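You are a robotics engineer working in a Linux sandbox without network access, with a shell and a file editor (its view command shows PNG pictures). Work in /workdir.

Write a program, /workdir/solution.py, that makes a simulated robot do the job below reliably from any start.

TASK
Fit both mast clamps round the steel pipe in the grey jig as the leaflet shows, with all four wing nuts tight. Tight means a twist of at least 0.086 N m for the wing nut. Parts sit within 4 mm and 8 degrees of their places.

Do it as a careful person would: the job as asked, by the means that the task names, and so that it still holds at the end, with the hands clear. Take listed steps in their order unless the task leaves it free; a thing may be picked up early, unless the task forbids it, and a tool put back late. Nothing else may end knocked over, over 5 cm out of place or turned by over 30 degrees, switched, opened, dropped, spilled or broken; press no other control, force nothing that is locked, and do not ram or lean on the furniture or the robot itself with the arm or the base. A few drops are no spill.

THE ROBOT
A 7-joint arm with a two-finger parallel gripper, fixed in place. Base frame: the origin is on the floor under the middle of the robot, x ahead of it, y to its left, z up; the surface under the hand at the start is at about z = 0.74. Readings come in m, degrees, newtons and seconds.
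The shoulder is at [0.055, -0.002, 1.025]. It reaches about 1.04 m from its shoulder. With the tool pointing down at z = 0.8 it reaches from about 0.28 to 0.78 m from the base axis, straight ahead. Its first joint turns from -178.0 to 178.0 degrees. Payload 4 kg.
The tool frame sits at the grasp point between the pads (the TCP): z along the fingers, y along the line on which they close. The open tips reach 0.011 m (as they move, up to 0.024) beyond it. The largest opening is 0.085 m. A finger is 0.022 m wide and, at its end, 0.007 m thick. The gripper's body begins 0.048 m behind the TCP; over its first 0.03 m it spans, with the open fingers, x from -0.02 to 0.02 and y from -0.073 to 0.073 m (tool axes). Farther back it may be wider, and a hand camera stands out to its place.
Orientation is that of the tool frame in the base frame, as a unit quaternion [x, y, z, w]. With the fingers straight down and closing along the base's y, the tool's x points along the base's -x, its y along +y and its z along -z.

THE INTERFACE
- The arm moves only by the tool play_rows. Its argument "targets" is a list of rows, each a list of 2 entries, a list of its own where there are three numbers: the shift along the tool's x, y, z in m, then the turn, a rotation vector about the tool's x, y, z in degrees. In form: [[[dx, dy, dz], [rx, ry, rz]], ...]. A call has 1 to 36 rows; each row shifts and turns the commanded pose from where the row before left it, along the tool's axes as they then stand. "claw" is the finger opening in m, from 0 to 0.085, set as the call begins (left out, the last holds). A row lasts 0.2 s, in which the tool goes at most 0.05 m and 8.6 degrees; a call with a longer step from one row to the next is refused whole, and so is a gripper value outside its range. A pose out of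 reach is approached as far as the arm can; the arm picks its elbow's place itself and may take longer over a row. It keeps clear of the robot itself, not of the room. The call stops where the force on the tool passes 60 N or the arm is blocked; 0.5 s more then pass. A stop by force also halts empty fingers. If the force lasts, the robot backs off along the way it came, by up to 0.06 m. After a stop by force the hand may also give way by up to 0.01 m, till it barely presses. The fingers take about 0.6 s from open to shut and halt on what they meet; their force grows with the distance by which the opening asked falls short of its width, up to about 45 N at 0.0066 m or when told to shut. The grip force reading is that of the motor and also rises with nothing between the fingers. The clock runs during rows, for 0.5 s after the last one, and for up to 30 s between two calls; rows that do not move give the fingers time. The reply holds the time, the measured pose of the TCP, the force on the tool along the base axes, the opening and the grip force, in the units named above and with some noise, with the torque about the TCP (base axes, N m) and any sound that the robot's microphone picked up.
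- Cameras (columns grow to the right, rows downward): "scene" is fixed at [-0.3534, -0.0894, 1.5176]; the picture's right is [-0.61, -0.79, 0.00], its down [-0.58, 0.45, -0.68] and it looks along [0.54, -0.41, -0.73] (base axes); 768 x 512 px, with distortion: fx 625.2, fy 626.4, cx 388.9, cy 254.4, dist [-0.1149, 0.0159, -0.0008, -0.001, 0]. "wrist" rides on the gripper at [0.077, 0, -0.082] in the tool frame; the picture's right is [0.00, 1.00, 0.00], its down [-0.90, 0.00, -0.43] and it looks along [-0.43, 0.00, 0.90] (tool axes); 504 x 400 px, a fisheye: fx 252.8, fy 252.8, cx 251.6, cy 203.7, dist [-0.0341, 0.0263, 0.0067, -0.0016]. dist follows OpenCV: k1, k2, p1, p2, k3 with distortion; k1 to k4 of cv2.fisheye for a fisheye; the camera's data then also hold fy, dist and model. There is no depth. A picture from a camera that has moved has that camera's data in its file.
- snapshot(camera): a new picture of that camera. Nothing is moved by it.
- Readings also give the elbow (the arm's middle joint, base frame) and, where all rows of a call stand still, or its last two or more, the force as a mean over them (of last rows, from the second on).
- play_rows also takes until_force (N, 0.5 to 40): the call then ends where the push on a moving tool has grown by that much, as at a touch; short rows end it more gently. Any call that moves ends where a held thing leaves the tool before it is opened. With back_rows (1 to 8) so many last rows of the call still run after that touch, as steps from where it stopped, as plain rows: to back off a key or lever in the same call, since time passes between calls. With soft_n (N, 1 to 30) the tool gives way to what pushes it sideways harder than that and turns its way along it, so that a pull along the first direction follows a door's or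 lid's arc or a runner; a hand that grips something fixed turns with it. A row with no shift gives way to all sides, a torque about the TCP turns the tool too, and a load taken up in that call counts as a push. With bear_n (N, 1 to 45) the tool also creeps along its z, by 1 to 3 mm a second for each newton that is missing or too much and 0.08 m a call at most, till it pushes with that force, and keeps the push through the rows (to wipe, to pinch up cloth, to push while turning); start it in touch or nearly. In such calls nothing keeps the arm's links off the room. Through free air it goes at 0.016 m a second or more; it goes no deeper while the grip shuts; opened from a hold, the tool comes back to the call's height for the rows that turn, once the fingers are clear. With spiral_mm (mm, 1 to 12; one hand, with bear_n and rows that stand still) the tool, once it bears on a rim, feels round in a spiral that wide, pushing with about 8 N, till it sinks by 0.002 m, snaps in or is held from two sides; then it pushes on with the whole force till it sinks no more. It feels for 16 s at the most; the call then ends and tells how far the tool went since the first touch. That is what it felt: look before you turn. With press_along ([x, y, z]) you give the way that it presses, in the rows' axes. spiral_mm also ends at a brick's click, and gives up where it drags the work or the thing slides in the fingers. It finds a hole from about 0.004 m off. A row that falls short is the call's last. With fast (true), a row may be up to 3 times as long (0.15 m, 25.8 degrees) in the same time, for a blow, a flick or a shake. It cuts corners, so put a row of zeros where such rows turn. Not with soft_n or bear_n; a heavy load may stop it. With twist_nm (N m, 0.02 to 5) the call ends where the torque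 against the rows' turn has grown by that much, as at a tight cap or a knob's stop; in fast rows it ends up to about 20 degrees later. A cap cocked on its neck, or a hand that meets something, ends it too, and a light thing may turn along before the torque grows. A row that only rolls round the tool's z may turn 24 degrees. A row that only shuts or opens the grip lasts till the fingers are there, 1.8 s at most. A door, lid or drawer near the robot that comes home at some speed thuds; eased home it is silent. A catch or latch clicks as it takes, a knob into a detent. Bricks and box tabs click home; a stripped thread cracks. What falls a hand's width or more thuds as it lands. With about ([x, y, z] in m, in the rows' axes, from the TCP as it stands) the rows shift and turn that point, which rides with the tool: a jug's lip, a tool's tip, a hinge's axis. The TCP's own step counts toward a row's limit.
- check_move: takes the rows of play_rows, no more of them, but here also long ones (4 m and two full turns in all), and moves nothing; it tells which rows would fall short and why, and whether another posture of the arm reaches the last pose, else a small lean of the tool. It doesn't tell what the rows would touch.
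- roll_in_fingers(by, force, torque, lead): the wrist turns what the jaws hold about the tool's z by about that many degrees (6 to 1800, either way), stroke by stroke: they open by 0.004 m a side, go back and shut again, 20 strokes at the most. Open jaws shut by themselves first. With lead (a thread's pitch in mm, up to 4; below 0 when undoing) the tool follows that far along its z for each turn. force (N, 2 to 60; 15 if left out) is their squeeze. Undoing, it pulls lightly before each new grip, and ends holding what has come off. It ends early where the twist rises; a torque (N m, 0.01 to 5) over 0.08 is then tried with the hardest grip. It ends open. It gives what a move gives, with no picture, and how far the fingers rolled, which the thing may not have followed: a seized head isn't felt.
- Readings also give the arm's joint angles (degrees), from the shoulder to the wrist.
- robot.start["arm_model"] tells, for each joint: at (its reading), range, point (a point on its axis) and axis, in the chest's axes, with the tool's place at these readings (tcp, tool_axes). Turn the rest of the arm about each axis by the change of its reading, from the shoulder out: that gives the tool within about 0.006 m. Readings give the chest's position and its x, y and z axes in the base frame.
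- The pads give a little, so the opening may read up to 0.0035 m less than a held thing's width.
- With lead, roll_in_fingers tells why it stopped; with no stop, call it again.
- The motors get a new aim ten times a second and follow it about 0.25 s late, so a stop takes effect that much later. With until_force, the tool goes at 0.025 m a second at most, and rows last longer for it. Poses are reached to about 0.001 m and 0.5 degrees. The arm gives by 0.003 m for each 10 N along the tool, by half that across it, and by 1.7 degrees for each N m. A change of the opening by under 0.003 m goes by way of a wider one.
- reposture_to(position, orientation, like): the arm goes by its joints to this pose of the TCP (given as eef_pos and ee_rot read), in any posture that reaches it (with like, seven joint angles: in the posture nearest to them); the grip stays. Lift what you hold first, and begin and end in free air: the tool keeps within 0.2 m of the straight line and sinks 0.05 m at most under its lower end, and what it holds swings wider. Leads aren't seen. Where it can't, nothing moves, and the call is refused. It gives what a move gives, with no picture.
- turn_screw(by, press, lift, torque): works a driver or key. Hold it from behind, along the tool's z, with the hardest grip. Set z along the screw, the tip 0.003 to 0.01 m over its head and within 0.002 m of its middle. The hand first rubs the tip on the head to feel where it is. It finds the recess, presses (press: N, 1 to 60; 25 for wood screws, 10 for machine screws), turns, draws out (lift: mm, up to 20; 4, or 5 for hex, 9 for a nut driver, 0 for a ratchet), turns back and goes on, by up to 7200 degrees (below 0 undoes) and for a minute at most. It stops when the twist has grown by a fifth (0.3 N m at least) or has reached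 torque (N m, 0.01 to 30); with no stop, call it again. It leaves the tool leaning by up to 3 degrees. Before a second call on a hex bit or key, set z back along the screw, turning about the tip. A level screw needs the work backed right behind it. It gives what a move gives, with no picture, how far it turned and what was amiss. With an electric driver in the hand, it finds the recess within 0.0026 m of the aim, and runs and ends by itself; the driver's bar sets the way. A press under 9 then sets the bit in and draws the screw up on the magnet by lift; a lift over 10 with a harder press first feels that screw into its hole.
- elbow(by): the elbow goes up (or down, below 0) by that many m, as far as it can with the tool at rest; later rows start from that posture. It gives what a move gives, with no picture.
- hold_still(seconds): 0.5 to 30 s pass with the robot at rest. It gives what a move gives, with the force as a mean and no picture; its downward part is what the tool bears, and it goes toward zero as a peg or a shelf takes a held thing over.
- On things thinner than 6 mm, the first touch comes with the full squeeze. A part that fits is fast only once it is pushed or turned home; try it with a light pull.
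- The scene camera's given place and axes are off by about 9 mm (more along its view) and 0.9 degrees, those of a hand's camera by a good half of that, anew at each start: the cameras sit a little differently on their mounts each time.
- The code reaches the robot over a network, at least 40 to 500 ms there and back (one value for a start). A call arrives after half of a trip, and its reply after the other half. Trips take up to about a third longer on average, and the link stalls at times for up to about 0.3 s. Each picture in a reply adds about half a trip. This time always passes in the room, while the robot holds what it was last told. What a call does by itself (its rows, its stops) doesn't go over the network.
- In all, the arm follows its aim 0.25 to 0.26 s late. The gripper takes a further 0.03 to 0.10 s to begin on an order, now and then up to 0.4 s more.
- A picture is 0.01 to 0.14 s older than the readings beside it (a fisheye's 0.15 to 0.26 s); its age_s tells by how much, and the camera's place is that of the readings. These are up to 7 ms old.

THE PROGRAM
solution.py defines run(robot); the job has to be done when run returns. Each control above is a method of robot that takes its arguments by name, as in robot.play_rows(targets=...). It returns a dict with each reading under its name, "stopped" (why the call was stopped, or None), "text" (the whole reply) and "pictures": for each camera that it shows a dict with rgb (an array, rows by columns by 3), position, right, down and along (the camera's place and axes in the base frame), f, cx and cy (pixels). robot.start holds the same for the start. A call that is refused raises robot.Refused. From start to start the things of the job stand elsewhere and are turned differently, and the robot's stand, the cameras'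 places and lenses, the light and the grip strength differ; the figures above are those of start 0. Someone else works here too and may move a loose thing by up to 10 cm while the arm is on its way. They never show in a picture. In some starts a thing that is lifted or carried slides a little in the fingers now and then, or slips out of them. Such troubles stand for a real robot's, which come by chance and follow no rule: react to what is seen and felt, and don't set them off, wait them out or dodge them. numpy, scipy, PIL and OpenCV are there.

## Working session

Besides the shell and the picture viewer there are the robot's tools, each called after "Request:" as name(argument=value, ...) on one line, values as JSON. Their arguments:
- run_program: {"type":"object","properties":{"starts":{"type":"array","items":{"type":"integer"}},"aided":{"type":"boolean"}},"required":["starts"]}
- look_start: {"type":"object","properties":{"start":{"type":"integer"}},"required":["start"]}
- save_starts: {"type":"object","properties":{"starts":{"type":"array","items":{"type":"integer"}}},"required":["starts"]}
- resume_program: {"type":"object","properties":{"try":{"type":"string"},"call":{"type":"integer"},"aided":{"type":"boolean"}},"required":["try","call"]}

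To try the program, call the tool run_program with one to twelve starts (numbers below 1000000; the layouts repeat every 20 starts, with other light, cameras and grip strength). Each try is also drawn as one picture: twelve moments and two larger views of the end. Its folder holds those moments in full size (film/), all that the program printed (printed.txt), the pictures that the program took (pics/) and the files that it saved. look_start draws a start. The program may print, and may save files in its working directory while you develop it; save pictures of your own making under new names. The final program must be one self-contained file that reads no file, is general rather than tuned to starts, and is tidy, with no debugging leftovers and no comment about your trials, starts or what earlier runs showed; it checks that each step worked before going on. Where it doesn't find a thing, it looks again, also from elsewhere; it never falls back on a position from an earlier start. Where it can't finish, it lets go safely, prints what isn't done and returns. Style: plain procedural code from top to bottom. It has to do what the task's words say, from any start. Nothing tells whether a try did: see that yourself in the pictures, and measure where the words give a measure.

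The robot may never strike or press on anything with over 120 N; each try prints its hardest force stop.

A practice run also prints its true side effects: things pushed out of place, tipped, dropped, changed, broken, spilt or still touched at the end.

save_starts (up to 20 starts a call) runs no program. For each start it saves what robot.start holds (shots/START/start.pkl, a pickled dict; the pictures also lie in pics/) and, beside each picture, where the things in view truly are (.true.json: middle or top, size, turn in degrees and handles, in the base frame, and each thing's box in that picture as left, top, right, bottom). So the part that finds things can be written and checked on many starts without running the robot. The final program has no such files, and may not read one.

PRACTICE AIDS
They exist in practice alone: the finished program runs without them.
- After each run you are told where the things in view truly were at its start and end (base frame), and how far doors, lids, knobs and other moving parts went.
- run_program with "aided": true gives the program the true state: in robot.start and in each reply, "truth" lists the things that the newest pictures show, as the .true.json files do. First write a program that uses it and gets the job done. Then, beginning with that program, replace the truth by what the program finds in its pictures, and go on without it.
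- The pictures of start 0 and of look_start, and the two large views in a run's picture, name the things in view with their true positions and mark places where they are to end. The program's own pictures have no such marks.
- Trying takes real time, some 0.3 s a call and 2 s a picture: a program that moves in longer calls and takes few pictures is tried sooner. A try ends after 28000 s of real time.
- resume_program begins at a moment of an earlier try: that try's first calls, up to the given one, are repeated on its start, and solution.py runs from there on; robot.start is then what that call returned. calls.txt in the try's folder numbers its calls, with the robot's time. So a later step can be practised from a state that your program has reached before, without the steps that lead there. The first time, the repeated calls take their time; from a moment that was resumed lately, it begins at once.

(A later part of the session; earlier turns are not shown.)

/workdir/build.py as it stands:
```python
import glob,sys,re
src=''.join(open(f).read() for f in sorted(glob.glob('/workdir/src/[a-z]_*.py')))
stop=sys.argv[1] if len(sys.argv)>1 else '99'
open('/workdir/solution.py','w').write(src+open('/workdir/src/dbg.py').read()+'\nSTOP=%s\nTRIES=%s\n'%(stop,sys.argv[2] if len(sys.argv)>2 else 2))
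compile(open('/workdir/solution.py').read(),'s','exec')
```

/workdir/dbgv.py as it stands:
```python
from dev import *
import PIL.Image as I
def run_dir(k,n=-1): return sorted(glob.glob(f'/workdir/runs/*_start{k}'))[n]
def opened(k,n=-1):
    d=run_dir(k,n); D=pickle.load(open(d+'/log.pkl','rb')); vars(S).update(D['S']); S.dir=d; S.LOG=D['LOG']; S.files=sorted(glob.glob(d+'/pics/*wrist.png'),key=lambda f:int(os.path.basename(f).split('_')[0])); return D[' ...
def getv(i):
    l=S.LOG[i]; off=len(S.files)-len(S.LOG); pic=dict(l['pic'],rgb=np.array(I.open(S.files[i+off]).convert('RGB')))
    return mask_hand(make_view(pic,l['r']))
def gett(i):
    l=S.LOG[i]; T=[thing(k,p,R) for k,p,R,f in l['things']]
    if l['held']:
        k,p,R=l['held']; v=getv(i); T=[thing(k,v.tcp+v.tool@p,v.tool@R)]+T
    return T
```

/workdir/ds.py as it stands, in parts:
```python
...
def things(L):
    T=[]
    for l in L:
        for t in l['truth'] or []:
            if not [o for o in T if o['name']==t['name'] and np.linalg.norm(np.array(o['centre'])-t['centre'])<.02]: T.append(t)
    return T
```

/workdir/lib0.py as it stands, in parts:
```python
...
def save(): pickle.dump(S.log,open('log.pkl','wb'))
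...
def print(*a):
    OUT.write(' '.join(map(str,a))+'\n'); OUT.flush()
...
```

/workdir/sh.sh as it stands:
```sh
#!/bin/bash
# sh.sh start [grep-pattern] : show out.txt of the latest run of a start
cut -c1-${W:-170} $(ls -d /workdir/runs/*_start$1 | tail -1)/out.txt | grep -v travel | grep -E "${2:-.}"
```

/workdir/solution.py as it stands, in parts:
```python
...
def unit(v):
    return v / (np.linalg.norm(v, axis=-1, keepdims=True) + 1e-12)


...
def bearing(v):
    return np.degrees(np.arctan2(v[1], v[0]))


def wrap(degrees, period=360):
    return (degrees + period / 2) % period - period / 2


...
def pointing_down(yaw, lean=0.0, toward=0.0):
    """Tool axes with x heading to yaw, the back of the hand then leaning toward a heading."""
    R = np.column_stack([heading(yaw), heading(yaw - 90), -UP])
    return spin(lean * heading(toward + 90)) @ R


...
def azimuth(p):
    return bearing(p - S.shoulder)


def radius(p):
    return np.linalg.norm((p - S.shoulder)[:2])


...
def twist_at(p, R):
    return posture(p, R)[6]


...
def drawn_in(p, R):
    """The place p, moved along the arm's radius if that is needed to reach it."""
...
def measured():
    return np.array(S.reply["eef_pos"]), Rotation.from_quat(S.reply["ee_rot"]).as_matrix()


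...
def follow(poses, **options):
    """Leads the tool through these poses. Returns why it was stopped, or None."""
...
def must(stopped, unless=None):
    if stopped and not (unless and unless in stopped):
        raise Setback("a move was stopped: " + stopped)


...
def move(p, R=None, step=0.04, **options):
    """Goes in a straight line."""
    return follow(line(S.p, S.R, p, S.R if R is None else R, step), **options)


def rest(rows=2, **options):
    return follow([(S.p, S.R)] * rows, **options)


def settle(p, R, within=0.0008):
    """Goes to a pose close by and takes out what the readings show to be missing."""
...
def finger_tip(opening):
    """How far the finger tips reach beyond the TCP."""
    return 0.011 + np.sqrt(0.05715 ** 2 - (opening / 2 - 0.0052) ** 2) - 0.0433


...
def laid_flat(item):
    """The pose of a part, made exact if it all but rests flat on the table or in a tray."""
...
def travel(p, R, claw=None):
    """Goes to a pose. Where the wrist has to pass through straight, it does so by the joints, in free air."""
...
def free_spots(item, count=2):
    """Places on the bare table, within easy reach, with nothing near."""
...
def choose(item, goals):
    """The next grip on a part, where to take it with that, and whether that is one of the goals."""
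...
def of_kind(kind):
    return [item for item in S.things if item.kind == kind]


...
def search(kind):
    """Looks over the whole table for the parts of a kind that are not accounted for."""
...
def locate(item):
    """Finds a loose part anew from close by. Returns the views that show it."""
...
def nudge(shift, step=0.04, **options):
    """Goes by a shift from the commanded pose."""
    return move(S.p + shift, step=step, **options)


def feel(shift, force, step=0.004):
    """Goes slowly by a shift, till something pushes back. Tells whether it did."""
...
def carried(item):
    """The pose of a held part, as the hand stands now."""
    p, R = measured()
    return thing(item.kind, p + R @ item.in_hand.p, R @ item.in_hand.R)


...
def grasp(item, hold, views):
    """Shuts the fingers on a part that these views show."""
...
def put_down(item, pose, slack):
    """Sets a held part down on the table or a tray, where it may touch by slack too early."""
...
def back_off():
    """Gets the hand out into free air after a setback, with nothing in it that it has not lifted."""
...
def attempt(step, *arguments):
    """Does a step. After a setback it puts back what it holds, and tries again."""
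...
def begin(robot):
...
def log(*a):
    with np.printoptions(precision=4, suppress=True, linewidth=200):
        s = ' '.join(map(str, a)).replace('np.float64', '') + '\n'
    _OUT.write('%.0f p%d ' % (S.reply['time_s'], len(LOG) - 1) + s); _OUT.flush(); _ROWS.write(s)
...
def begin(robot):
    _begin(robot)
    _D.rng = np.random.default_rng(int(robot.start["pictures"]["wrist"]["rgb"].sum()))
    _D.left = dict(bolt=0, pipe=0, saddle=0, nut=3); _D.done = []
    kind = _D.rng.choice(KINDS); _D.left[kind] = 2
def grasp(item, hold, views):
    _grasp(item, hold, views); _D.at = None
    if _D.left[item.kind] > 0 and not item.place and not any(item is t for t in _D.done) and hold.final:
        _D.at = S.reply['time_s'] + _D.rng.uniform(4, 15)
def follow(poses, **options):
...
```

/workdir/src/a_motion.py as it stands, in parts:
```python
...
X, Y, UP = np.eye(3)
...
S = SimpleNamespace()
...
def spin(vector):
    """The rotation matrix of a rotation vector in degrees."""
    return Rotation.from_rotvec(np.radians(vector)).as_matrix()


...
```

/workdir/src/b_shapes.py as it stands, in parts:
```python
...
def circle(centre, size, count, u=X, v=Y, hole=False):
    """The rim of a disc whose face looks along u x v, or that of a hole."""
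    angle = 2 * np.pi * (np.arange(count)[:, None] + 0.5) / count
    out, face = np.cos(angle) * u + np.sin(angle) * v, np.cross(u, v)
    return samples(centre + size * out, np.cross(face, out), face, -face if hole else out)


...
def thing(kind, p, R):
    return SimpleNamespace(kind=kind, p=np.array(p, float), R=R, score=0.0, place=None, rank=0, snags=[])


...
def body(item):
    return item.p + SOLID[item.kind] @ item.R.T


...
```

View /workdir/pics/v1.png

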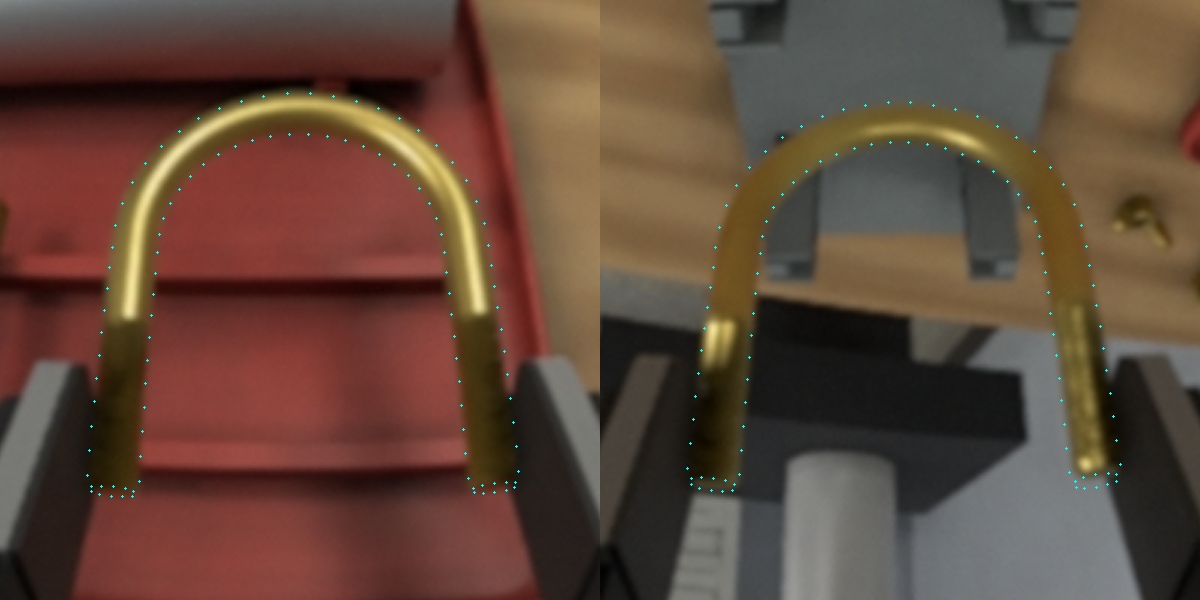

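```bash
cd /workdir; for s in 73 75; do grep -B1 "^lowered [123][0-9]\." runs/027_start$s/rows.txt | grep until | sed -E 's/.*\} \[[^]]*\] e (\[[^]]*\]).* F (\[[^]]*\]) (\[[^]]*\]).*/\1 F\2 T\3/'; echo; done; ./sh.sh 70 | grep -B3 "fell short" | cut -c1-150;  grep -B2 "SETBACK.*fell short" runs/027_start{70,82}/rows.txt | cut -d/ -f3- | cut -c9-330
```

```text
[ 1.2  0.6 39. ] F[-0.9, 0.3, 1.0] T[0.01, -0.02, -0.16]
[ 0.6  0.3 33.5] F[0.7, 0.8, 0.2] T[-0.02, -0.06, -0.09]
[-0.1 -0.3 39. ] F[0.4, 0.5, -0.7] T[0.03, -0.08, -0.09]
[-0.3  1.3 35.9] F[-1.5, 2.0, -0.7] T[0.13, 0.06, -0.11]
[ 1.4 -1.  38.8] F[0.5, 0.0, -0.4] T[0.0, -0.05, -0.12]
[-0.1 -0.1 38.9] F[-0.2, -1.6, -0.3] T[-0.08, 0.05, 0.04]
[-1.4  2.1 36. ] F[0.3, 2.3, 0.7] T[0.02, -0.03, -0.02]
[-0.4  2.  42.6] F[0.2, 2.6, 0.5] T[0.16, -0.03, -0.01]
[-0.4  0.8 42. ] F[-0.3, 1.1, -0.4] T[0.03, -0.02, 0.01]
[-1.1 -0.9 25.6] F[-0.1, -1.8, -1.9] T[-0.13, -0.04, 0.05]

[-0.7 -3.4 33.2] F[0.6, -2.7, 0.6] T[-0.16, -0.01, 0.11]
[-0.2 -1.9 33.2] F[-0.7, -0.7, 0.4] T[-0.07, 0.0, 0.07]
[ 0.2 -0.1 32.5] F[0.2, -0.6, -2.1] T[-0.02, 0.0, 0.29]
[ 0.3 -1.  38.4] F[0.5, -1.1, 0.7] T[-0.04, -0.03, 0.1]
[-0.8 -0.9 38.9] F[0.5, -0.6, 1.1] T[-0.07, -0.03, 0.04]

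312 p32 cost 2.5
312 p32 chosen bolt 0.065 True True [ 33.  59.   0. 141. -25. -72.  -9.]
312 p32 perch [-0.006 -0.005  0.009 -0.002  0.     0.015 -0.    -0.009  0.004  0.008  0.003  0.014]
331 p32 SETBACK a move was stopped: fell short
--
669 p59 jig [0.4 0.2 0. ] -0.13 0.69 0.68
671 p60 hold bolt 0.0648 0.88 0.87 [0.3 0.  0.3] [-0.  0. -0.] vs [-0.1 -0.4  0.5] tilt 0
678 p60 lowered 0.5 [-0.6, -0.7, 0.8]
682 p60 SETBACK a move was stopped: fell short
-    329.4 reposture [ 35.  46.   0. 141. -29. -60.  -3.] [0.5287, 0.1688, 0.8256] e [0. 0. 0.] [0. 0. 0.] F [-0.6, 0.2, -0.3] [0.0, 0.0, -0.02] op 0.0807 q [ 35  46   1 141 -29 -60  -4] [ 35  46   0 141 -29 -60  -3] 
-    331.1 rows 5 {} [0.4995, 0.1558, 0.8023] e [12.3  3.6  8.9] [-0.  -0.1 -0.2] F [-0.1, 0.2, 0.3] [-0.03, -0.03, -0.02] op 0.0807 q [ 12  59 -32 145 -36 -85  14] [ 36  52   0 146 -28 -70  -9] out of reach, approached as far as the arm can: row 3 (row 3: joint 4 at its end (1 is at the shoulder); short by 0.008 m and 0
:SETBACK a move was stopped: fell short

-    680.0 rows 3 {'claw': 0.08} [0.5487, -0.0878, 0.8312] e [ 0.5  0.8 -0.1] [-0.4  0.   0.3] F [1.1, 0.6, -1.3] [0.0, 0.01, 0.0] op 0.0804 q [ -6  70   6  39   1 111  10] [ -7  70   0  39   5 111   7] mean force: [-0.17, 0.02, -0.17]
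-    681.6 rows 5 {} [0.5649, -0.0894, 0.852] e [-2.6 -0.8 -2.3] [0.1 0.3 0.1] F [0.2, 0.2, 0.0] [0.0, 0.02, 0.01] op 0.0808 q [ -6  72   6  30   1 118  10] [ -7  72   0  30   5 118   8] out of reach, approached as far as the arm can: row 5 (row 5: joint 6 at its end (1 is at the shoulder); short by 0.003 m and 0.0 degre
:SETBACK a move was stopped: fell short

-    300.2 reposture [ 21.  39.   0. 141. -13. -47.  -0.] [0.5295, 0.1301, 0.8258] e [0. 0. 0.] [0. 0. 0.] F [0.2, 0.5, 0.1] [0.0, -0.03, -0.02] op 0.0806 q [ 22  39   1 141 -12 -46  -1] [ 22  39   0 141 -13 -46   0] 
-    302.0 rows 5 {} [0.5068, 0.1209, 0.8052] e [10.4  1.2  5.8] [-0.2 -0.   0.1] F [0.3, -0.7, -0.1] [-0.03, 0.03, -0.01] op 0.0806 q [  3  48 -26 145 -25 -62  18] [ 22  44   0 145 -12 -56  -3] out of reach, approached as far as the arm can: row 3 (row 3: joint 4 at its end (1 is at the shoulder); short by 0.006 m and 0
:SETBACK a move was stopped: fell short

-    343.4 reposture [ 22.  39.   0. 141. -14. -47.   1.] [0.5295, 0.1306, 0.8256] e [0. 0. 0.] [0. 0. 0.] F [0.0, 0.3, -0.5] [-0.01, -0.01, 0.01] op 0.0802 q [ 22  39   0 141 -13 -46   0] [ 22  39   0 141 -14 -46   0] 
-    345.1 rows 5 {} [0.5057, 0.1232, 0.8061] e [9.6 3.6 6.2] [-0.2  0.  -0.2] F [-0.2, -0.6, 0.1] [0.02, 0.02, -0.04] op 0.0802 q [  4  48 -26 145 -26 -62  18] [ 23  44   0 145 -13 -56  -2] out of reach, approached as far as the arm can: row 3 (row 3: joint 4 at its end (1 is at the shoulder); short by 0.005 m and 0.0 d
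:SETBACK a move was stopped: fell short
```

```bash
cd /workdir; ./sh.sh 80 | awk '/DROPPED/{f=1} f' | grep -E "DROP|located|chosen|hold|touch|pull|SETB|makesh" | cut -c1-135 | head -42
```

```text
425 p38 DROPPED pipe jig frame [-266.  -51.  140.]
425 p38 SETBACK a move was stopped: the held thing left the tool
437 p40 located pipe [ 0.39   -0.62    0.7743] [-0.05  0.    1.  ] 0.68 [0.76 0.85] vs [0.  0.  0.3] tilt 9
447 p42 located pipe [ 0.3899 -0.6203  0.7741] [-0.06 -0.    1.  ] 0.71 [0.88 0.81] vs [-0.1 -0.3  0.1] tilt 9
447 p42 chosen pipe 0.048 True True [-61.  73.   0.  28.   3.  81.  64.]
469 p44 hold pipe 0.0476 0.83 0.88 [0.  0.4 0.2] [0. 0. 0.] vs [-0.1 -0.6  0.3] tilt 9
475 p45 hold pipe 0.0476 0.66 0.72 [0.1 0.3 0.5] [-0.   0.5  0. ] vs [ 0.5 -0.6  0.1] tilt 8
519 p51 located saddle [-0.0445 -0.4036  0.7638] [-0.01  0.01  1.  ] 0.77 [0.88 0.85] vs [ 0.5 -0.7 -0.2] tilt 0
519 p51 chosen saddle 0.028 True True [-105.   37.    0.  112.   -0.   30.   69.]
538 p53 hold saddle 0.0277 0.74 0.79 [0.1 0.3 0.9] [ 0.  -0.4  0. ] vs [ 0.5 -0.  -0.1] tilt 0
546 p54 hold saddle 0.0277 0.85 0.88 [0.  0.1 0.9] [ 0.  -0.3 -0. ] vs [-0.6  0.   0.6] tilt 0
550 p55 hold saddle 0.0277 0.85 0.87 [-0.   0.1  0.9] [-0.  -0.3 -0. ] vs [-0.7  0.   0.6] tilt 0
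588 p61 located saddle [-0.1133 -0.6409  0.7684] [-0.   -0.05  1.  ] 0.86 [0.98 0.97] vs [ 0.2 -0.2  0.5] tilt 0
588 p61 chosen saddle 0.028 True True [-106.   62.    0.   52.   -3.   65.  -16.]
607 p63 hold saddle 0.0276 0.94 0.96 [0.3 0.1 0.7] [ 0.  -0.7 -0. ] vs [-0.3  0.2  0.5] tilt 0
613 p64 hold saddle 0.0276 0.76 0.84 [0.1 0.3 1.8] [ 0.  -0.9  0. ] vs [-0.1  0.6  0.8] tilt 0
616 p65 hold saddle 0.0276 0.76 0.84 [0.1 0.3 1.7] [ 0.  -0.9 -0. ] vs [-0.1  0.6  0.8] tilt 0
652 p71 located nut [ 0.0043 -0.477   0.7393] [ 0.01 -0.02  1.  ] 0.72 [0.79 0.84] vs [ 0.1 -0.2 -1.2] tilt 0
652 p71 chosen nut 0.0155 True True [-97.  45.   0.  98.  -2.  39.  18.]
675 p73 hold nut 0.0153 0.62 0.64 [ 1.   0.2 -0.3] [0.  9.2 0. ] vs [-0.2 -1.1  0.4] tilt 0
684 p74 hold nut 0.0153 0.58 0.68 [ 1.  -0.1 -0.2] [-0.   8.9  0. ] vs [-0.   0.3  0. ] tilt 0
691 p74 touch [ 0.1 -0.1 -1.1] [0.5, 0.5, 0.0]
700 p74 pull 3.3 [ 0.7  0.7 -0.8]
834 p78 located nut [-0.0941 -0.4707  0.7403] [-0.01 -0.01  1.  ] 0.66 [0.77 0.77] vs [-0.1 -0.5 -0.2] tilt 0
834 p78 chosen nut 0.0155 True True [-108.   45.    0.   97.   -0.   37.  -58.]
858 p80 hold nut 0.0156 0.71 0.76 [ 0.9  0.1 -0.6] [-0.   8.6  0. ] vs [ 0.2 -0.  -0.4] tilt 0
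871 p80 DROPPED nut jig frame [ 80.   6. 130.]
871 p80 SETBACK a move was stopped: the held thing left the tool
899 p84 located nut [-0.0087 -0.6117  0.7431] [ 0.   -0.01  1.  ] 0.36 [0.45 0.45] vs [-4.8 -8.7  2.6] tilt 180
912 p86 located nut [-0.0045 -0.6043  0.7441] [-0.01  0.    1.  ] 0.38 [0.57 0.37] vs [-0.4 -1.3  3.6] tilt 180
924 p88 located nut [-0.0037 -0.6037  0.7492] [0.   0.01 1.  ] 0.38 [0.53 0.47] vs [ 0.4 -0.8  8.7] tilt 180
924 p88 chosen nut 0.003 False False [-95.  53.   0.  73.   1.  54. -11.]
958 p89 SETBACK the fingers missed the nut
989 p93 located nut [-0.0033 -0.6035  0.7496] [ 0.01 -0.02  1.  ] 0.41 [0.56 0.5 ] vs [ 0.5 -0.5  9.1] tilt 180
989 p93 chosen nut 0.0155 True True [-97.  56.   0.  68.  -2.  56.   5.]
1016 p95 hold nut 0.0144 0.42 0.56 [-0.1  0.  -1.2] [ 0.   0.1 -0. ] vs [-0.3  0.2  8.5] tilt 179
1025 p96 hold nut 0.0144 0.6 0.6 [-0.1  0.2 -0.5] [-0.   0.1 -0. ] vs [-0.   0.1  8.6] tilt 179
1032 p96 touch [ 0.7 -0.2  1.3] [0.2, 0.6, 0.7]
1041 p96 pull -0.0 [-0.3 -0.4  3.1]
1054 p96 touch [-0.   0.1  1.3] [-0.5, 0.4, 0.9]
1062 p96 pull -0.0 [-0.2  0.1  3.8]
1074 p96 touch [-0.1 -0.7  1. ] [-0.3, -0.1, 1.0]
```

```bash
cd /workdir; W=160 ./sh.sh 72 | awk '/DROPPED/{f=1} f' | grep -v "legs\|## \| jig \[" | head -16;  grep "blocked" runs/027_start72/rows.txt | grep rows | head -3 | cut -c1-200; python - <<'EOF'
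from dbgv import *
L=opened(72)
print({t['name']:(t['centre'],t['size']) for l in L for t in l['truth'] if not any(k in t['name'] for k in('nut','saddle','bolt','pipe'))})
EOF
```

```text
443 p48 DROPPED saddle jig frame [ 18. -50. 117.]
443 p48 SETBACK a move was stopped: the held thing left the tool
464 p52 SETBACK the saddle is not where it was
499 p58 search saddle [(array([0.479, 0.25 , 0.765]), (0.69))]
517 p60 located saddle [0.481  0.2462 0.7754] [-0.57  0.03  0.82] 0.75 [0.94 0.88] vs [-0.9 -0.2 -1.5] tilt 35
517 p60 cost 0.9
517 p60 chosen saddle 0.028 True True [30. 68.  0. 48. -0. 99.  3.]
528 p61 before grip saddle 0.93 0.96 vs [-0.9 -0.2 -1.2] tilt 35
542 p62 hold saddle 0.0279 0.93 0.95 [-0.3 -0.1 -0.5] [ 0.   0.2 -0. ] vs [-0.5 -0.1 -1.6] tilt 35
547 p63 hold saddle 0.0279 0.88 0.9 [-0.  -0.1  0.7] [-0.  -1.6  0. ] vs [ 0.3  0.6 -0.1] tilt 1
550 p64 hold saddle 0.0279 0.87 0.9 [-0.  -0.   0.7] [-0.  -1.6 -0. ] vs [0.3 0.6 0. ] tilt 1
556 p64 lowered 0.3 [0.7, -0.8, 0.7]
568 p66 saddle [-0.1  0.4 -0.9] [-0.005  0.028  1.   ] 0.81 vs [ 0.4 -0.7 -0.9] tilt 0
585 p70 located saddle [0.6247 0.0955 0.764 ] [-0.01 -0.02  1.  ] 0.87 [0.94 0.92] vs [-0.1  0.4 -0. ] tilt 0
585 p70 cost 0.6
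585 p70 chosen saddle 0.028 True True [ 10.  51.   0.  79.   1.  49. -79.]
    743.3 rows 33 {} [0.4374, -0.3845, 0.8333] e [40.8 49.3 27.4] [-12.1  -4.   76.1] F [-0.9, -0.4, -0.9] [0.02, 0.09, -0.01] op 0.0282 q [-71  51  -4  88 -48  61  62] [-69  51   0  88 -51  63  63] t
    819.9 rows 33 {} [0.4344, -0.3989, 0.8313] e [37.8 34.9 25.4] [-12.   -3.9  76.2] F [-1.4, 5.0, -0.2] [-0.3, -0.04, -0.3] op 0.028 q [-91  60 -40  84 -14  51  37] [-70  52   0  85 -50  65  62] the
    918.5 rows 31 {} [0.4352, -0.3673, 0.8638] e [38.6 66.5 57.9] [-10.3 -19.2  72.1] F [0.5, -1.1, -0.7] [0.03, 0.03, -0.01] op 0.0279 q [-86  56 -47  80   5  61  20] [-63  47   0  81 -35  68  50] thTraceback (most recent call last):
  File "<stdin>", line 3, in <module>
KeyError: 'size'
```

```bash
cd /workdir; W=160 ./sh.sh 72 | awk '$1>585' | grep -v "legs\|## \| jig \[" | head -16;  python - <<'EOF'
from dbgv import *
L=opened(72)
print({t['name']:(t['centre'],t.get('size')) for l in L for t in l['truth'] if not any(k in t['name'] for k in('nut','saddle','bolt','pipe'))})
print(S.middle)
im=I.open(S.dir+'/film.png'); im.crop((0,200,1280,600)).save('pics/v1.png')
EOF
```

```text
591 p71 before grip saddle 0.94 0.96 vs [ 0.   0.4 -0.3] tilt 0
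607 p72 hold saddle 0.028 0.82 0.92 [ 0.1 -0.   1.5] [-0.  -0.2  0. ] vs [0.4 0.4 1.1] tilt 0
612 p72 SETBACK a move was stopped: stopped in row 17: the held thing left the tool; the commanded pose is now the measured one
634 p76 located saddle [0.6146 0.1001 0.7408] [-0.01  0.03 -1.  ] 0.62 [0.79 0.81] vs [ 0.4 -0.3  0.8] tilt 180
644 p78 located saddle [0.6144 0.1005 0.7418] [ 0.    0.04 -1.  ] 0.76 [0.89 0.87] vs [0.3 0.  1.8] tilt 180
644 p78 cost 17.4
644 p78 chosen saddle 0.028 True False [ 10.  48.   0.  87.  -3.  44. 155.]
664 p79 before grip saddle 0.84 0.76 vs [0.3 0.1 1.8] tilt 180
675 p80 hold saddle 0.0281 0.73 0.81 [-0.4  0.  -0.6] [ 0.  -1.3  0. ] vs [ 0.  -0.  -1.2] tilt 180
692 p80 lowered -0.8 [0.2, 0.0, 0.9]
705 p82 located saddle [ 0.4787 -0.3547  0.7406] [ 0.01 -0.02 -1.  ] 0.65 [0.79 0.69] vs [-0.4 -0.9  0.6] tilt 180
705 p82 cost 12.8
705 p82 chosen saddle 0.028 True False [-56.  48.   0. 106. -79.  32. -49.]
724 p83 before grip saddle 0.74 0.72 vs [-0.5 -0.9  1. ] tilt 180
737 p84 hold saddle 0.0282 0.67 0.83 [-1.8  0.   2.8] [ 0.  -2.9  0. ] vs [0.4 0.3 0.6] tilt 180
743 p84 SETBACK a move was stopped: stopped in row 22: the arm was blocked (hand on something outside); the commanded pose is now the measured one
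{'grey clamp jig': ([0.437, 0.195, 0.773], [0.22, 0.11, 0.066]), 'mast clamps leaflet': ([0.796, 0.297, 0.873], [0.42, 0.193, 0.265]), 'blue shorts': ([0.682, -0.309, 0.772], None), 'teal t-shirt': ([0.677, 0.719, 0.777], None)}
33.3086787422238
```

View /workdir/pics/v1.png

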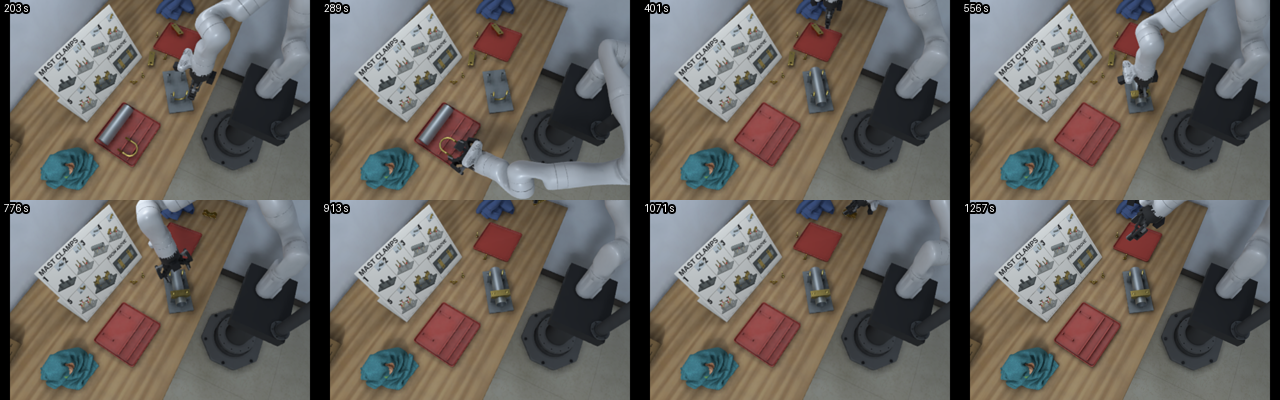

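```bash
cd /workdir; grep -h DROPPED runs/027_start*/out.txt | wc -l; for s in 70 74 81 82; do grep -B1 "^DROPPED" runs/027_start$s/rows.txt | grep -v "^--" | sed -E 's/.*\} (\[[^]]*\]).*/\1/' | paste - - | sed "s/^/$s /" | grep -v nut; done; python - <<'EOF'
from dbgv import *
ims=[]
for k in (72,74,81,82,80,70):
    L=opened(k); im=np.full((260,260,3),255,np.uint8); R=spin(-S.middle*UP)
    f=lambda p: np.round(((p[:,:3]-S.shoulder)@R.T)[:,[1,0]]*[-150,-150]+[130,220]).astype(int)
    for q in f(S.bare): cv2.circle(im,tuple(q.tolist()),1,(230,200,150),-1)
    for q in f(S.cloth): cv2.circle(im,tuple(q.tolist()),1,(0,150,200),-1)
    for kind,p,Rr,_ in L[11]['things']:
        for q in f(body(thing(kind,p,Rr))): cv2.circle(im,tuple(q.tolist()),0,(200,0,0) if 'tray' in kind else (60,60,60),-1)
    P=np.array([eval(l.split('} ')[1].split(' e ')[0]) for l in open(S.dir+'/rows.txt') if ' rows ' in l and 'op 0.06' in l and '} [' in l]+[eval(l.split('] ')[1]+']') for l in open(S.dir+'/rows.txt') if ' reposture ' in l and 'op 0.06' in l])
    for q in f(P): cv2.circle(im,tuple(q.tolist()),1,(0,170,0),-1)
    cv2.circle(im,(130,220),4,(0,0,0),-1); cv2.putText(im,str(k),(3,15),0,.5,(0,0,0)); ims.append(im)
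I.fromarray(np.vstack([np.hstack(ims[:3]),np.hstack(ims[3:])])).resize((1170,780)).save('pics/v1.png')
EOF
```

```text
26
70 [0.4446, 0.4089, 0.834]	DROPPED bolt jig frame [-122.  478.   40.]
70 [0.4943, 0.0962, 0.9478]	DROPPED bolt jig frame [-92. 232. 181.]
74 [0.2846, 0.3695, 0.8829]	DROPPED pipe jig frame [-42.  45. 133.]
81 [0.5682, 0.1225, 0.9304]	DROPPED bolt jig frame [220.  92. 111.]
81 [0.49, 0.1579, 0.8922]	DROPPED bolt jig frame [267. 192. 112.]
82 [0.5671, 0.0898, 0.8949]	DROPPED bolt jig frame [  59. -277.  111.]
82 [0.4854, 0.1491, 0.9527]	DROPPED bolt jig frame [ 186. -279.  177.]
```

View /workdir/pics/v1.png

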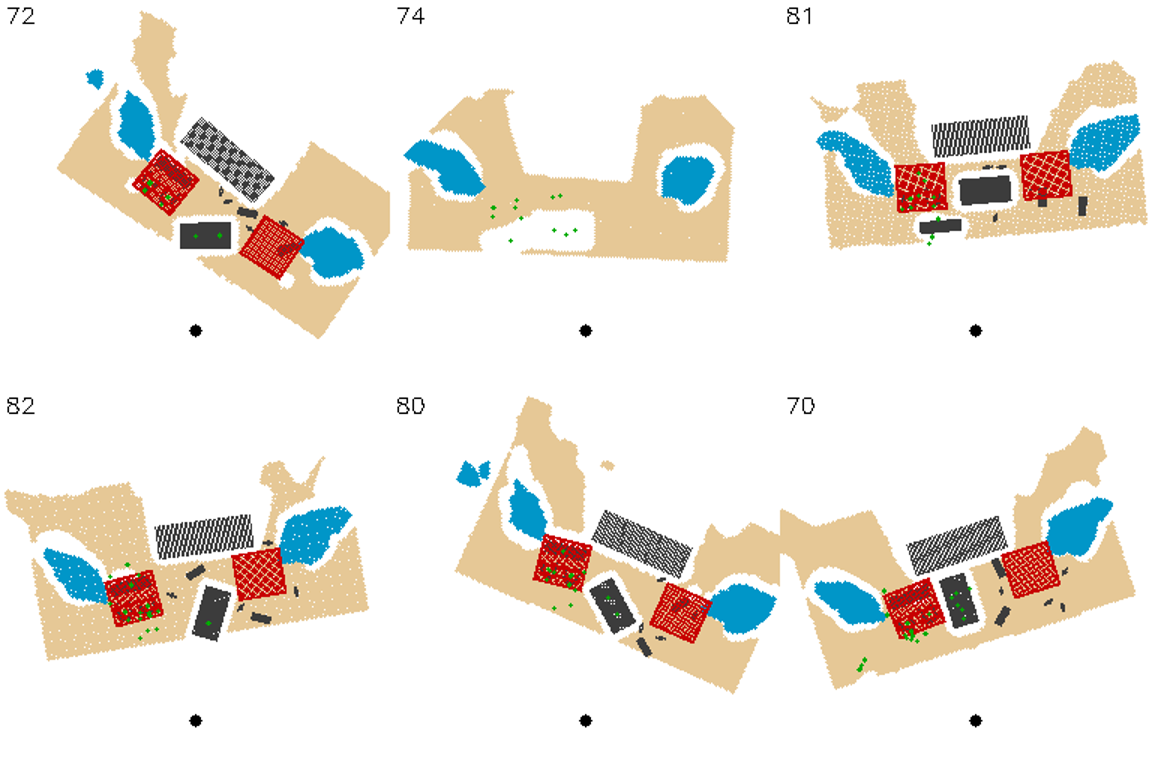

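```bash
cd /workdir; cat > nutlog.py <<'EOF'
import glob,re,sys
for f in sorted(sum([glob.glob(f'runs/{r}_start*/rows.txt') for r in sys.argv[1:]],[])):
    L=open(f).read().split('\n'); o=''; tilt=None; on=False; want=False
    for i,l in enumerate(L):
        if l.startswith('located nut'): tilt=int(l.split('tilt')[1]); vs=l.split('vs ')[1].split(' tilt')[0]; ez=re.findall(r'\[([^]]*)\]',l)[1].split()[2]
        if l.startswith('chosen'):
            on=l.split()[1]=='nut' and (tilt>20)
            if on: w=l.split(); o+='\n   T%d(z%s) %s w%.0f%s'%(tilt,ez,re.sub(' +',' ',vs),float(w[2])*1e3,'' if w[3]=='True' else 'm'); want=True
            elif l.split()[1]=='nut' and o and not o.endswith('UP'): o+=' UP'
        if on:
            m=re.match(r"\s+[\d.]+ rows 3 \{'claw': ([\d.]+)\} \[.*?, ([\d.]+)\] e (\[.*?\]).* F (\[.*?\]) \[.* op ([-\d.]+) q \[(.*?)\]",l)
            if m and want: q=list(map(int,m[6].split())); o+=' z%.1f Fz%s op%.1f pitch%d'%((float(m[2])-.74)*1e3,m[4].split(',')[2][:-1],float(m[5])*1e3,180-q[1]-q[3]-q[5]); want=False
            if l.startswith('SETBACK'): o+=' '+('LOST' if 'left' in l else l[12:32]); on=False
            if l.startswith('lowered'): o+=' low'+l.split()[1]
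    if o: print(f.split('/')[1][4:],o)
EOF
python nutlog.py 027
```

```text
start73 
   T90(z0.08) [0.7 0.3 3.7] w38 z30.6 Fz 2.8 op28.5 pitch15 fingers missed the n
   T123(z-0.48) [-0.1 -0.1 0.8] w22m z31.6 Fz 2.1 op16.4 pitch2 low-0.1
   T123(z-0.56) [-0.7 0.4 -0.1] w38 z24.5 Fz 0.9 op37.5 pitch-1 low-1.6
   T90(z-0.07) [-0.3 0.4 0.2] w38 z25.3 Fz 3.3 op28.3 pitch-8 fingers missed the n
   T90(z-0.12) [ 0.1 -0.1 0.1] w38 z27.7 Fz 4.2 op29.1 pitch-3 fingers missed the n
   T90(z-0.15) [-0.4 0.2 0.8] w22m z24.5 Fz 0.9 op18.4 pitch-2 LOST
   T123(z-0.51) [ 0.1 -0.3 -0.6] w38 z24.8 Fz -0.7 op37.4 pitch-18 low-1.6
   T90(z-0.08) [ 0.3 -0.4 0.6] w38 z28.3 Fz 6.0 op28.7 pitch0 fingers missed the n
   T90(z-0.04) [ 0. -0.2 -0.3] w38 z28.8 Fz 4.4 op27.1 pitch-7 fingers missed the n
   T90(z-0.05) [-0.5 -0.3 1.7] w21m z24.7 Fz -0.7 op18.1 pitch-5 LOST
start75 
   T123(z-0.47) [ 0.2 -0.5 -0.6] w37m z29.1 Fz 3.7 op18.2 pitch-11 low2.8
   T90(z0.08) [0.4 0.4 1.8] w38 z23.2 Fz 0.6 op36.6 pitch0 LOST
   T90(z0.04) [ 0.3 -0.1 1.2] w38 z25.1 Fz 2.2 op28.7 pitch-13 fingers missed the n
   T90(z0.07) [0.4 0.4 1.6] w38 z27.7 Fz 3.3 op28.1 pitch-13 fingers missed the n
   T90(z0.03) [ 1. -0.3 2.5] w22m z25.1 Fz 1.7 op18.1 pitch-13 low1.9
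   T90(z-0.03) [0.1 1.1 1.8] w38 z23.2 Fz 0.4 op36.9 pitch-1 LOST
   T123(z-0.48) [-0.6 0.8 -1.6] w38 z24.8 Fz 0.5 op37.6 pitch-3 low-1.4
   T90(z0.11) [0.1 0.8 2. ] w38 z27.1 Fz 6.1 op28.1 pitch-4 fingers missed the n
   T90(z0.04) [-0.5 1.3 1.9] w38 z27.6 Fz 4.4 op28.9 pitch-1 fingers missed the n
   T90(z0.04) [ 0.2 0.6 -0.4] w20m z24.2 Fz 0.5 op17.9 pitch-3 low-1.5
   T90(z0.1) [-0.2 0.5 2.4] w38 z26.7 Fz 3.5 op28.3 pitch-17 fingers missed the n
start76 
   T90(z0.01) [ 0.5 -0.5 0.7] w18 z26.1 Fz 0.6 op18.1 pitch9 low-1.1
   T90(z0.01) [ 0.1 -0.4 0.9] w38 z23.1 Fz 0.0 op36.8 pitch-2 low-0.6 UP
start77 
   T33(z1.) [-0.3 -0.5 0.8] w3m z51.8 Fz 0.0 op0.0 pitch-19 fingers missed the n
   T33(z1.) [-0.4 -0.7 -0.8] w3m z49.0 Fz 0.0 op0.0 pitch-27 fingers missed the n
   T37(z1.) [-0.4 -1. -1.5] w3m z82.3 Fz -0.2 op50.2 pitch-44 low-1.6 UP
   T123(z-0.46) [-0.1 0.2 -1. ] w23m z24.8 Fz -0.2 op20.0 pitch-1 LOST
   T90(z0.11) [-1.7 -0.8 0.7] w38 z28.5 Fz 6.0 op28.9 pitch-20 fingers missed the n
   T90(z-0.07) [-0.1 0.2 0.1] w38 z28.1 Fz 3.4 op28.6 pitch-3 fingers missed the n
   T90(z-0.12) [ 0.3 0.1 -0.9] w20m z24.9 Fz 0.3 op18.3 pitch-1 low-0.6
   T90(z-0.) [-0.9 0.3 1.4] w38 z27.9 Fz 6.6 op29.1 pitch-3 fingers missed the n
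   T90(z-0.06) [-0.5 0.6 0.5] w38 z28.1 Fz 4.4 op28.5 pitch5 fingers missed the n
   T90(z-0.03) [0.1 0.5 0.6] w20m z25.3 Fz 0.4 op18.5 pitch-2 low-0.5
   T90(z-0.1) [ 0.7 -0.1 -0.2] w38 z28.1 Fz 4.4 op27.4 pitch20 fingers missed the n
   T90(z0.08) [-0.4 0.9 0.9] w38 z28.4 Fz 5.5 op29.5 pitch32 fingers missed the n
start78 
   T90(z0.03) [-0.4 -0.4 3.3] w31m z41.0 Fz 3.0 op15.9 pitch5 low2.5
   T90(z0.02) [-0.7 -0.7 1.6] w38 z28.0 Fz 3.3 op29.6 pitch20 fingers missed the n
   T90(z-0.01) [-0.1 0.1 0.6] w38 z28.2 Fz 4.5 op30.8 pitch34 fingers missed the n
   T90(z-0.04) [ 0.1 0.6 -0.6] w21m z24.5 Fz 0.9 op18.8 pitch-17 low-1.2
   T90(z0.01) [-0.3 0.7 1.4] w38 z26.3 Fz 4.6 op29.0 pitch-4 fingers missed the n
   T90(z-0.01) [-0.5 0.3 0.5] w38 z27.5 Fz -0.4 op30.4 pitch-3 LOST
   T90(z-0.11) [-0.1 0.5 -0.6] w22m z24.5 Fz -0.5 op17.5 pitch-3 low-1.2
   T90(z0.03) [-0.1 0.3 -0.1] w38 z23.5 Fz 0.4 op37.1 pitch0 low0.3 UP
start80 
   T180(z1.) [ 0.4 -0.8 8.7] w3m z43.4 Fz 0.0 op0.0 pitch-9 fingers missed the n
   T180(z1.) [ 0.5 -0.5 9.1] w16 z35.5 Fz -0.1 op14.4 pitch-2 wing nut does not ta
   T180(z1.) [-0.2 -0.9 9.8] w16 z38.4 Fz 0.3 op15.2 pitch-10 wing nut does not ta
   T180(z1.) [-0.4 1.1 11.8] w16 z38.2 Fz 0.0 op14.2 pitch3 wing nut does not ta
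   T180(z0.99) [ 0.1 -0.6 8.4] w16 z35.3 Fz 0.3 op14.8 pitch0 wing nut does not ta
   T123(z-0.5) [ 0. 0.3 -0.7] w33m z24.1 Fz -0.4 op28.7 pitch-20 low-0.7
   T123(z-0.5) [-0. 0.1 -1.7] w38 z25.8 Fz 0.7 op37.5 pitch0 low-0.4
   T90(z-0.07) [-0.4 -0.2 0.8] w38 z26.4 Fz 4.8 op28.9 pitch-10 fingers missed the n
   T90(z-0.14) [ 0.4 -0.3 0. ] w38 z27.3 Fz 5.5 op29.4 pitch-1 fingers missed the n
```

```bash
cd /workdir; grep -hE "^located nut|^chosen nut|^SETB|^lowered" runs/027_start7{3,7}/rows.txt | grep -A2 "tilt 90" | grep -v "^--" | sed -E 's/located nut \[[^]]*\] (\[[^]]*\]).*/\1/; s/chosen nut //; s/SETBACK //' | cut -c1-70 | tr -s ' ' | awk '/^\[/{printf "\n"} {printf "%s | ", $0}' | grep 0.038 | head -12; ./sh.sh 77 'located nut.*tilt 90|before grip.*tilt 90' | cut -c1-60 | head -8; grep -B7 -m2 "fingers missed" runs/027_start75/rows.txt | tail -8 | cut -c1-175
```

```text
[0.11 0.99 0.08] | 0.038 True False [-30. 51. 0. 91. -49. 32. 84.] | the fingers missed the nut | 
[-0.17 0.98 -0.07] | 0.038 True False [-40. 57. 0. 68. -5. 64. -87.] | the fingers missed the nut | 
[-0.32 0.94 -0.12] | 0.038 True False [-45. 68. 0. 49. -12. 86. -75.] | the fingers missed the nut | 
[-0.15 -0.98 -0.08] | 0.038 True False [-43. 50. 0. 86. -15. 43. -28.] | the fingers missed the nut | 
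[-0.26 -0.96 -0.04] | 0.038 True False [-49. 52. 0. 84. -26. 49. -15.] | the fingers missed the nut | 
[-0.24 -0.96 0.11] | 0.038 True False [ -46. 48. 0. 93. 15. 26. -105.] | the fingers missed the nut | 
[-0.2 -0.98 -0.07] | 0.038 True False [-59. 51. 0. 86. -28. 38. -54.] | the fingers missed the nut | 
[-0.21 -0.98 -0. ] | 0.038 True False [ -45. 48. 0. 92. 17. 33. -153.] | the fingers missed the nut | 
[-0.29 -0.95 -0.06] | 0.038 True False [ -48. 44. 0. 108. 19. 7. -153.] | the fingers missed the nut | 
[-0.27 -0.96 -0.1 ] | 0.038 True False [-39. 45. 0. 112. 99. 17. -99.] | the fingers missed the nut | 
[-0.33 -0.94 0.08] | 0.038 True False [-36. 46. 0. 111. 95. 23. -97.] | the fingers missed the nut | 
116 p13 before grip bolt 0.93 0.9 vs [ 0.   0.6 -0.1] tilt 9
169 p17 before grip bolt 0.91 0.87 vs [-0.7 -0.1  0.1] tilt 
237 p25 before grip bolt 0.93 0.9 vs [-0.1  0.7 -0.4] tilt 9
296 p29 before grip bolt 0.91 0.86 vs [-0.7  0.7  0.2] tilt 
1684 p136 located nut [ 0.4555 -0.4405  0.7482] [-0.18 -0.98
1692 p138 located nut [ 0.4553 -0.4405  0.7466] [-0.24 -0.96
1732 p139 before grip nut 0.68 0.61 vs [-1.5 -1.1  0.8] tilt
1768 p143 located nut [ 0.4556 -0.4391  0.7478] [-0.2  -0.98
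before grip nut 0.69 0.6 vs [0.4 0.4 2. ] tilt 90
    1391.9 rows 2 {'claw': 0.05} [0.5191, -0.1977, 0.8105] e [-0.6 -1.1  0.3] [ 0.1  0.2 -0.2] F [-0.7, 0.0, 0.5] [0.02, -0.01, 0.02] op 0.0501 q [-11  48  22  82 -17  63  15]
    1392.9 rows 2 {} [0.5167, -0.1963, 0.7848] e [ 0.7 -1.2 -1.7] [-0.3  0.   0.1] F [0.1, -0.2, -0.5] [0.01, 0.0, 0.01] op 0.0501 q [-11  50  21  84 -17  60  16] [-23  49   0
    1393.9 rows 2 {} [0.517, -0.195, 0.7868] e [ 1.4 -0.8 -0.8] [0.1 0.1 0.1] F [-0.1, -1.3, 0.8] [0.01, -0.01, -0.02] op 0.0501 q [-12  50  21  84 -17  60  16] [-23  49   0  
    1396.1 rows 8 {'until_force': 4} [0.5129, -0.193, 0.7666] e [ 0.7 -0.1 -0.3] [ 0.  -0.1  0.1] F [-1.0, 0.8, -0.5] [-0.01, -0.01, 0.0] op 0.0501 q [-11  52  21  85 -19  57 
    1397.1 rows 2 {} [0.5123, -0.1936, 0.7657] e [-0.2  0.1  0.9] [ 0.3 -0.1  0. ] F [0.1, -0.7, -0.2] [-0.03, -0.01, 0.0] op 0.0501 q [-11  52  21  85 -19  57  17] [-23  50  
    1398.8 rows 3 {'claw': 0.027999999999999997} [0.5136, -0.1948, 0.7677] e [ 1.1 -1.1  2.9] [0.3 0.1 0. ] F [0.8, -0.2, 3.3] [0.07, 0.01, -0.02] op 0.0281 q [-11  51  21  85
SETBACK the fingers missed the nut
```

```bash
cd /workdir; cat > src/test_roll.py <<'EOF'

def _tilt(item):
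    T = [t for t in TRUTH[0] or [] if t['name'] == 'wing nut']
    return min(T, key=lambda t: np.linalg.norm(item.p - t['centre']))['tilt']
def _topple(item, views, rng):
    hold, pose, final = choose(item, [])
    grasp(item, hold, views)
    must(move(drawn_in(S.p + 0.035 * UP, S.R), step=0.015))
    spot = _SPOT; a = azimuth(spot)
    R = pointing_down(a + 90 * rng.choice([1, -1]), 58, a + 180 + rng.uniform(-25, 25))
    travel(spot + 0.045 * UP, R)
    at = carried(item); S.held = None; rest(4, claw=0.04); nudge(0.04 * UP)
    item.p = np.r_[at.p[:2], S.table + 0.01]
def _roll(item, views, overlap, preload, end, across):
    flat = laid_flat(item)
    toward = -unit(flat.R[:, 2] * [1, 1, 0])
    rim = flat.p + 0.008 * unit(UP - flat.R[2, 2] * flat.R[:, 2])
    Rs = [pointing_down(bearing(toward) + yaw + across) for yaw in (0, 180)]
    R = min(Rs, key=lambda R: abs(twist_at(rim, R)))
    half = 0.007 if across else 0.011
    p = rim + (half - overlap) * toward + finger_tip(0) * UP
    travel(p + 0.03 * UP, R, claw=0)
    settle(p + 0.005 * UP, R, 0.0006)
    touched = feel(-0.009 * UP, 2.5, 0.001)
    z = measured()[0][2]
    start = np.r_[S.p[:2], z]; r = 0.016; a0 = -np.arcsin(overlap / r)
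    poses = [(start + r * ((np.sin(a) - np.sin(a0)) * toward + (np.cos(a) - np.cos(a0)) * UP) - preload * UP, R) for a in np.linspace(a0, np.radians(end), 9)]
    must(follow(poses + poses[-1:]))
    log('rolled', touched, round((z - p[2]) * 1e3, 1), S.reply['ft_force'])
    must(nudge(0.003 * toward + 0.03 * UP, 0.01))
def _run(robot):
    global _SPOT
    begin(robot); attempt(survey)
    rng = np.random.default_rng(int(robot.start["pictures"]["wrist"]["rgb"].sum()))
    item = min(of_kind('nut'), key=lambda t: abs(radius(t.p) - .55)); last = None
    _SPOT = min(free_spots(item, 3), key=lambda s: abs(wrap(azimuth(s) - S.middle)))
    for n in range(ROUNDS):
        try:
            if not any(item is t for t in S.things):
                search('nut'); item = S.things[-1]
            before = item.p
            views = locate(item)
            if last: log('RESULT', *last, '->', _tilt(item), 'moved', round(np.linalg.norm(item.p - before) * 1e3))
            last = None
            if item.R[2, 2] > 0.7: _topple(item, views, rng)
            else:
                v = (float(rng.choice([.0025, .004, .006])), float(rng.choice([.0005, .0012])), int(rng.choice([45, 60])), int(rng.choice([0, 90])))
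                last = (_tilt(item), *v); _roll(item, views, *v)
        except Setback as e:
            log('SETBACK', e); back_off()
            if S.held: put_down(S.held, S.held, np.inf)
EOF
python build.py 99 8; cat src/test_roll.py >> solution.py; echo "ROUNDS=22" >> solution.py; python -c "import solution"
```

```text
(no output)
```

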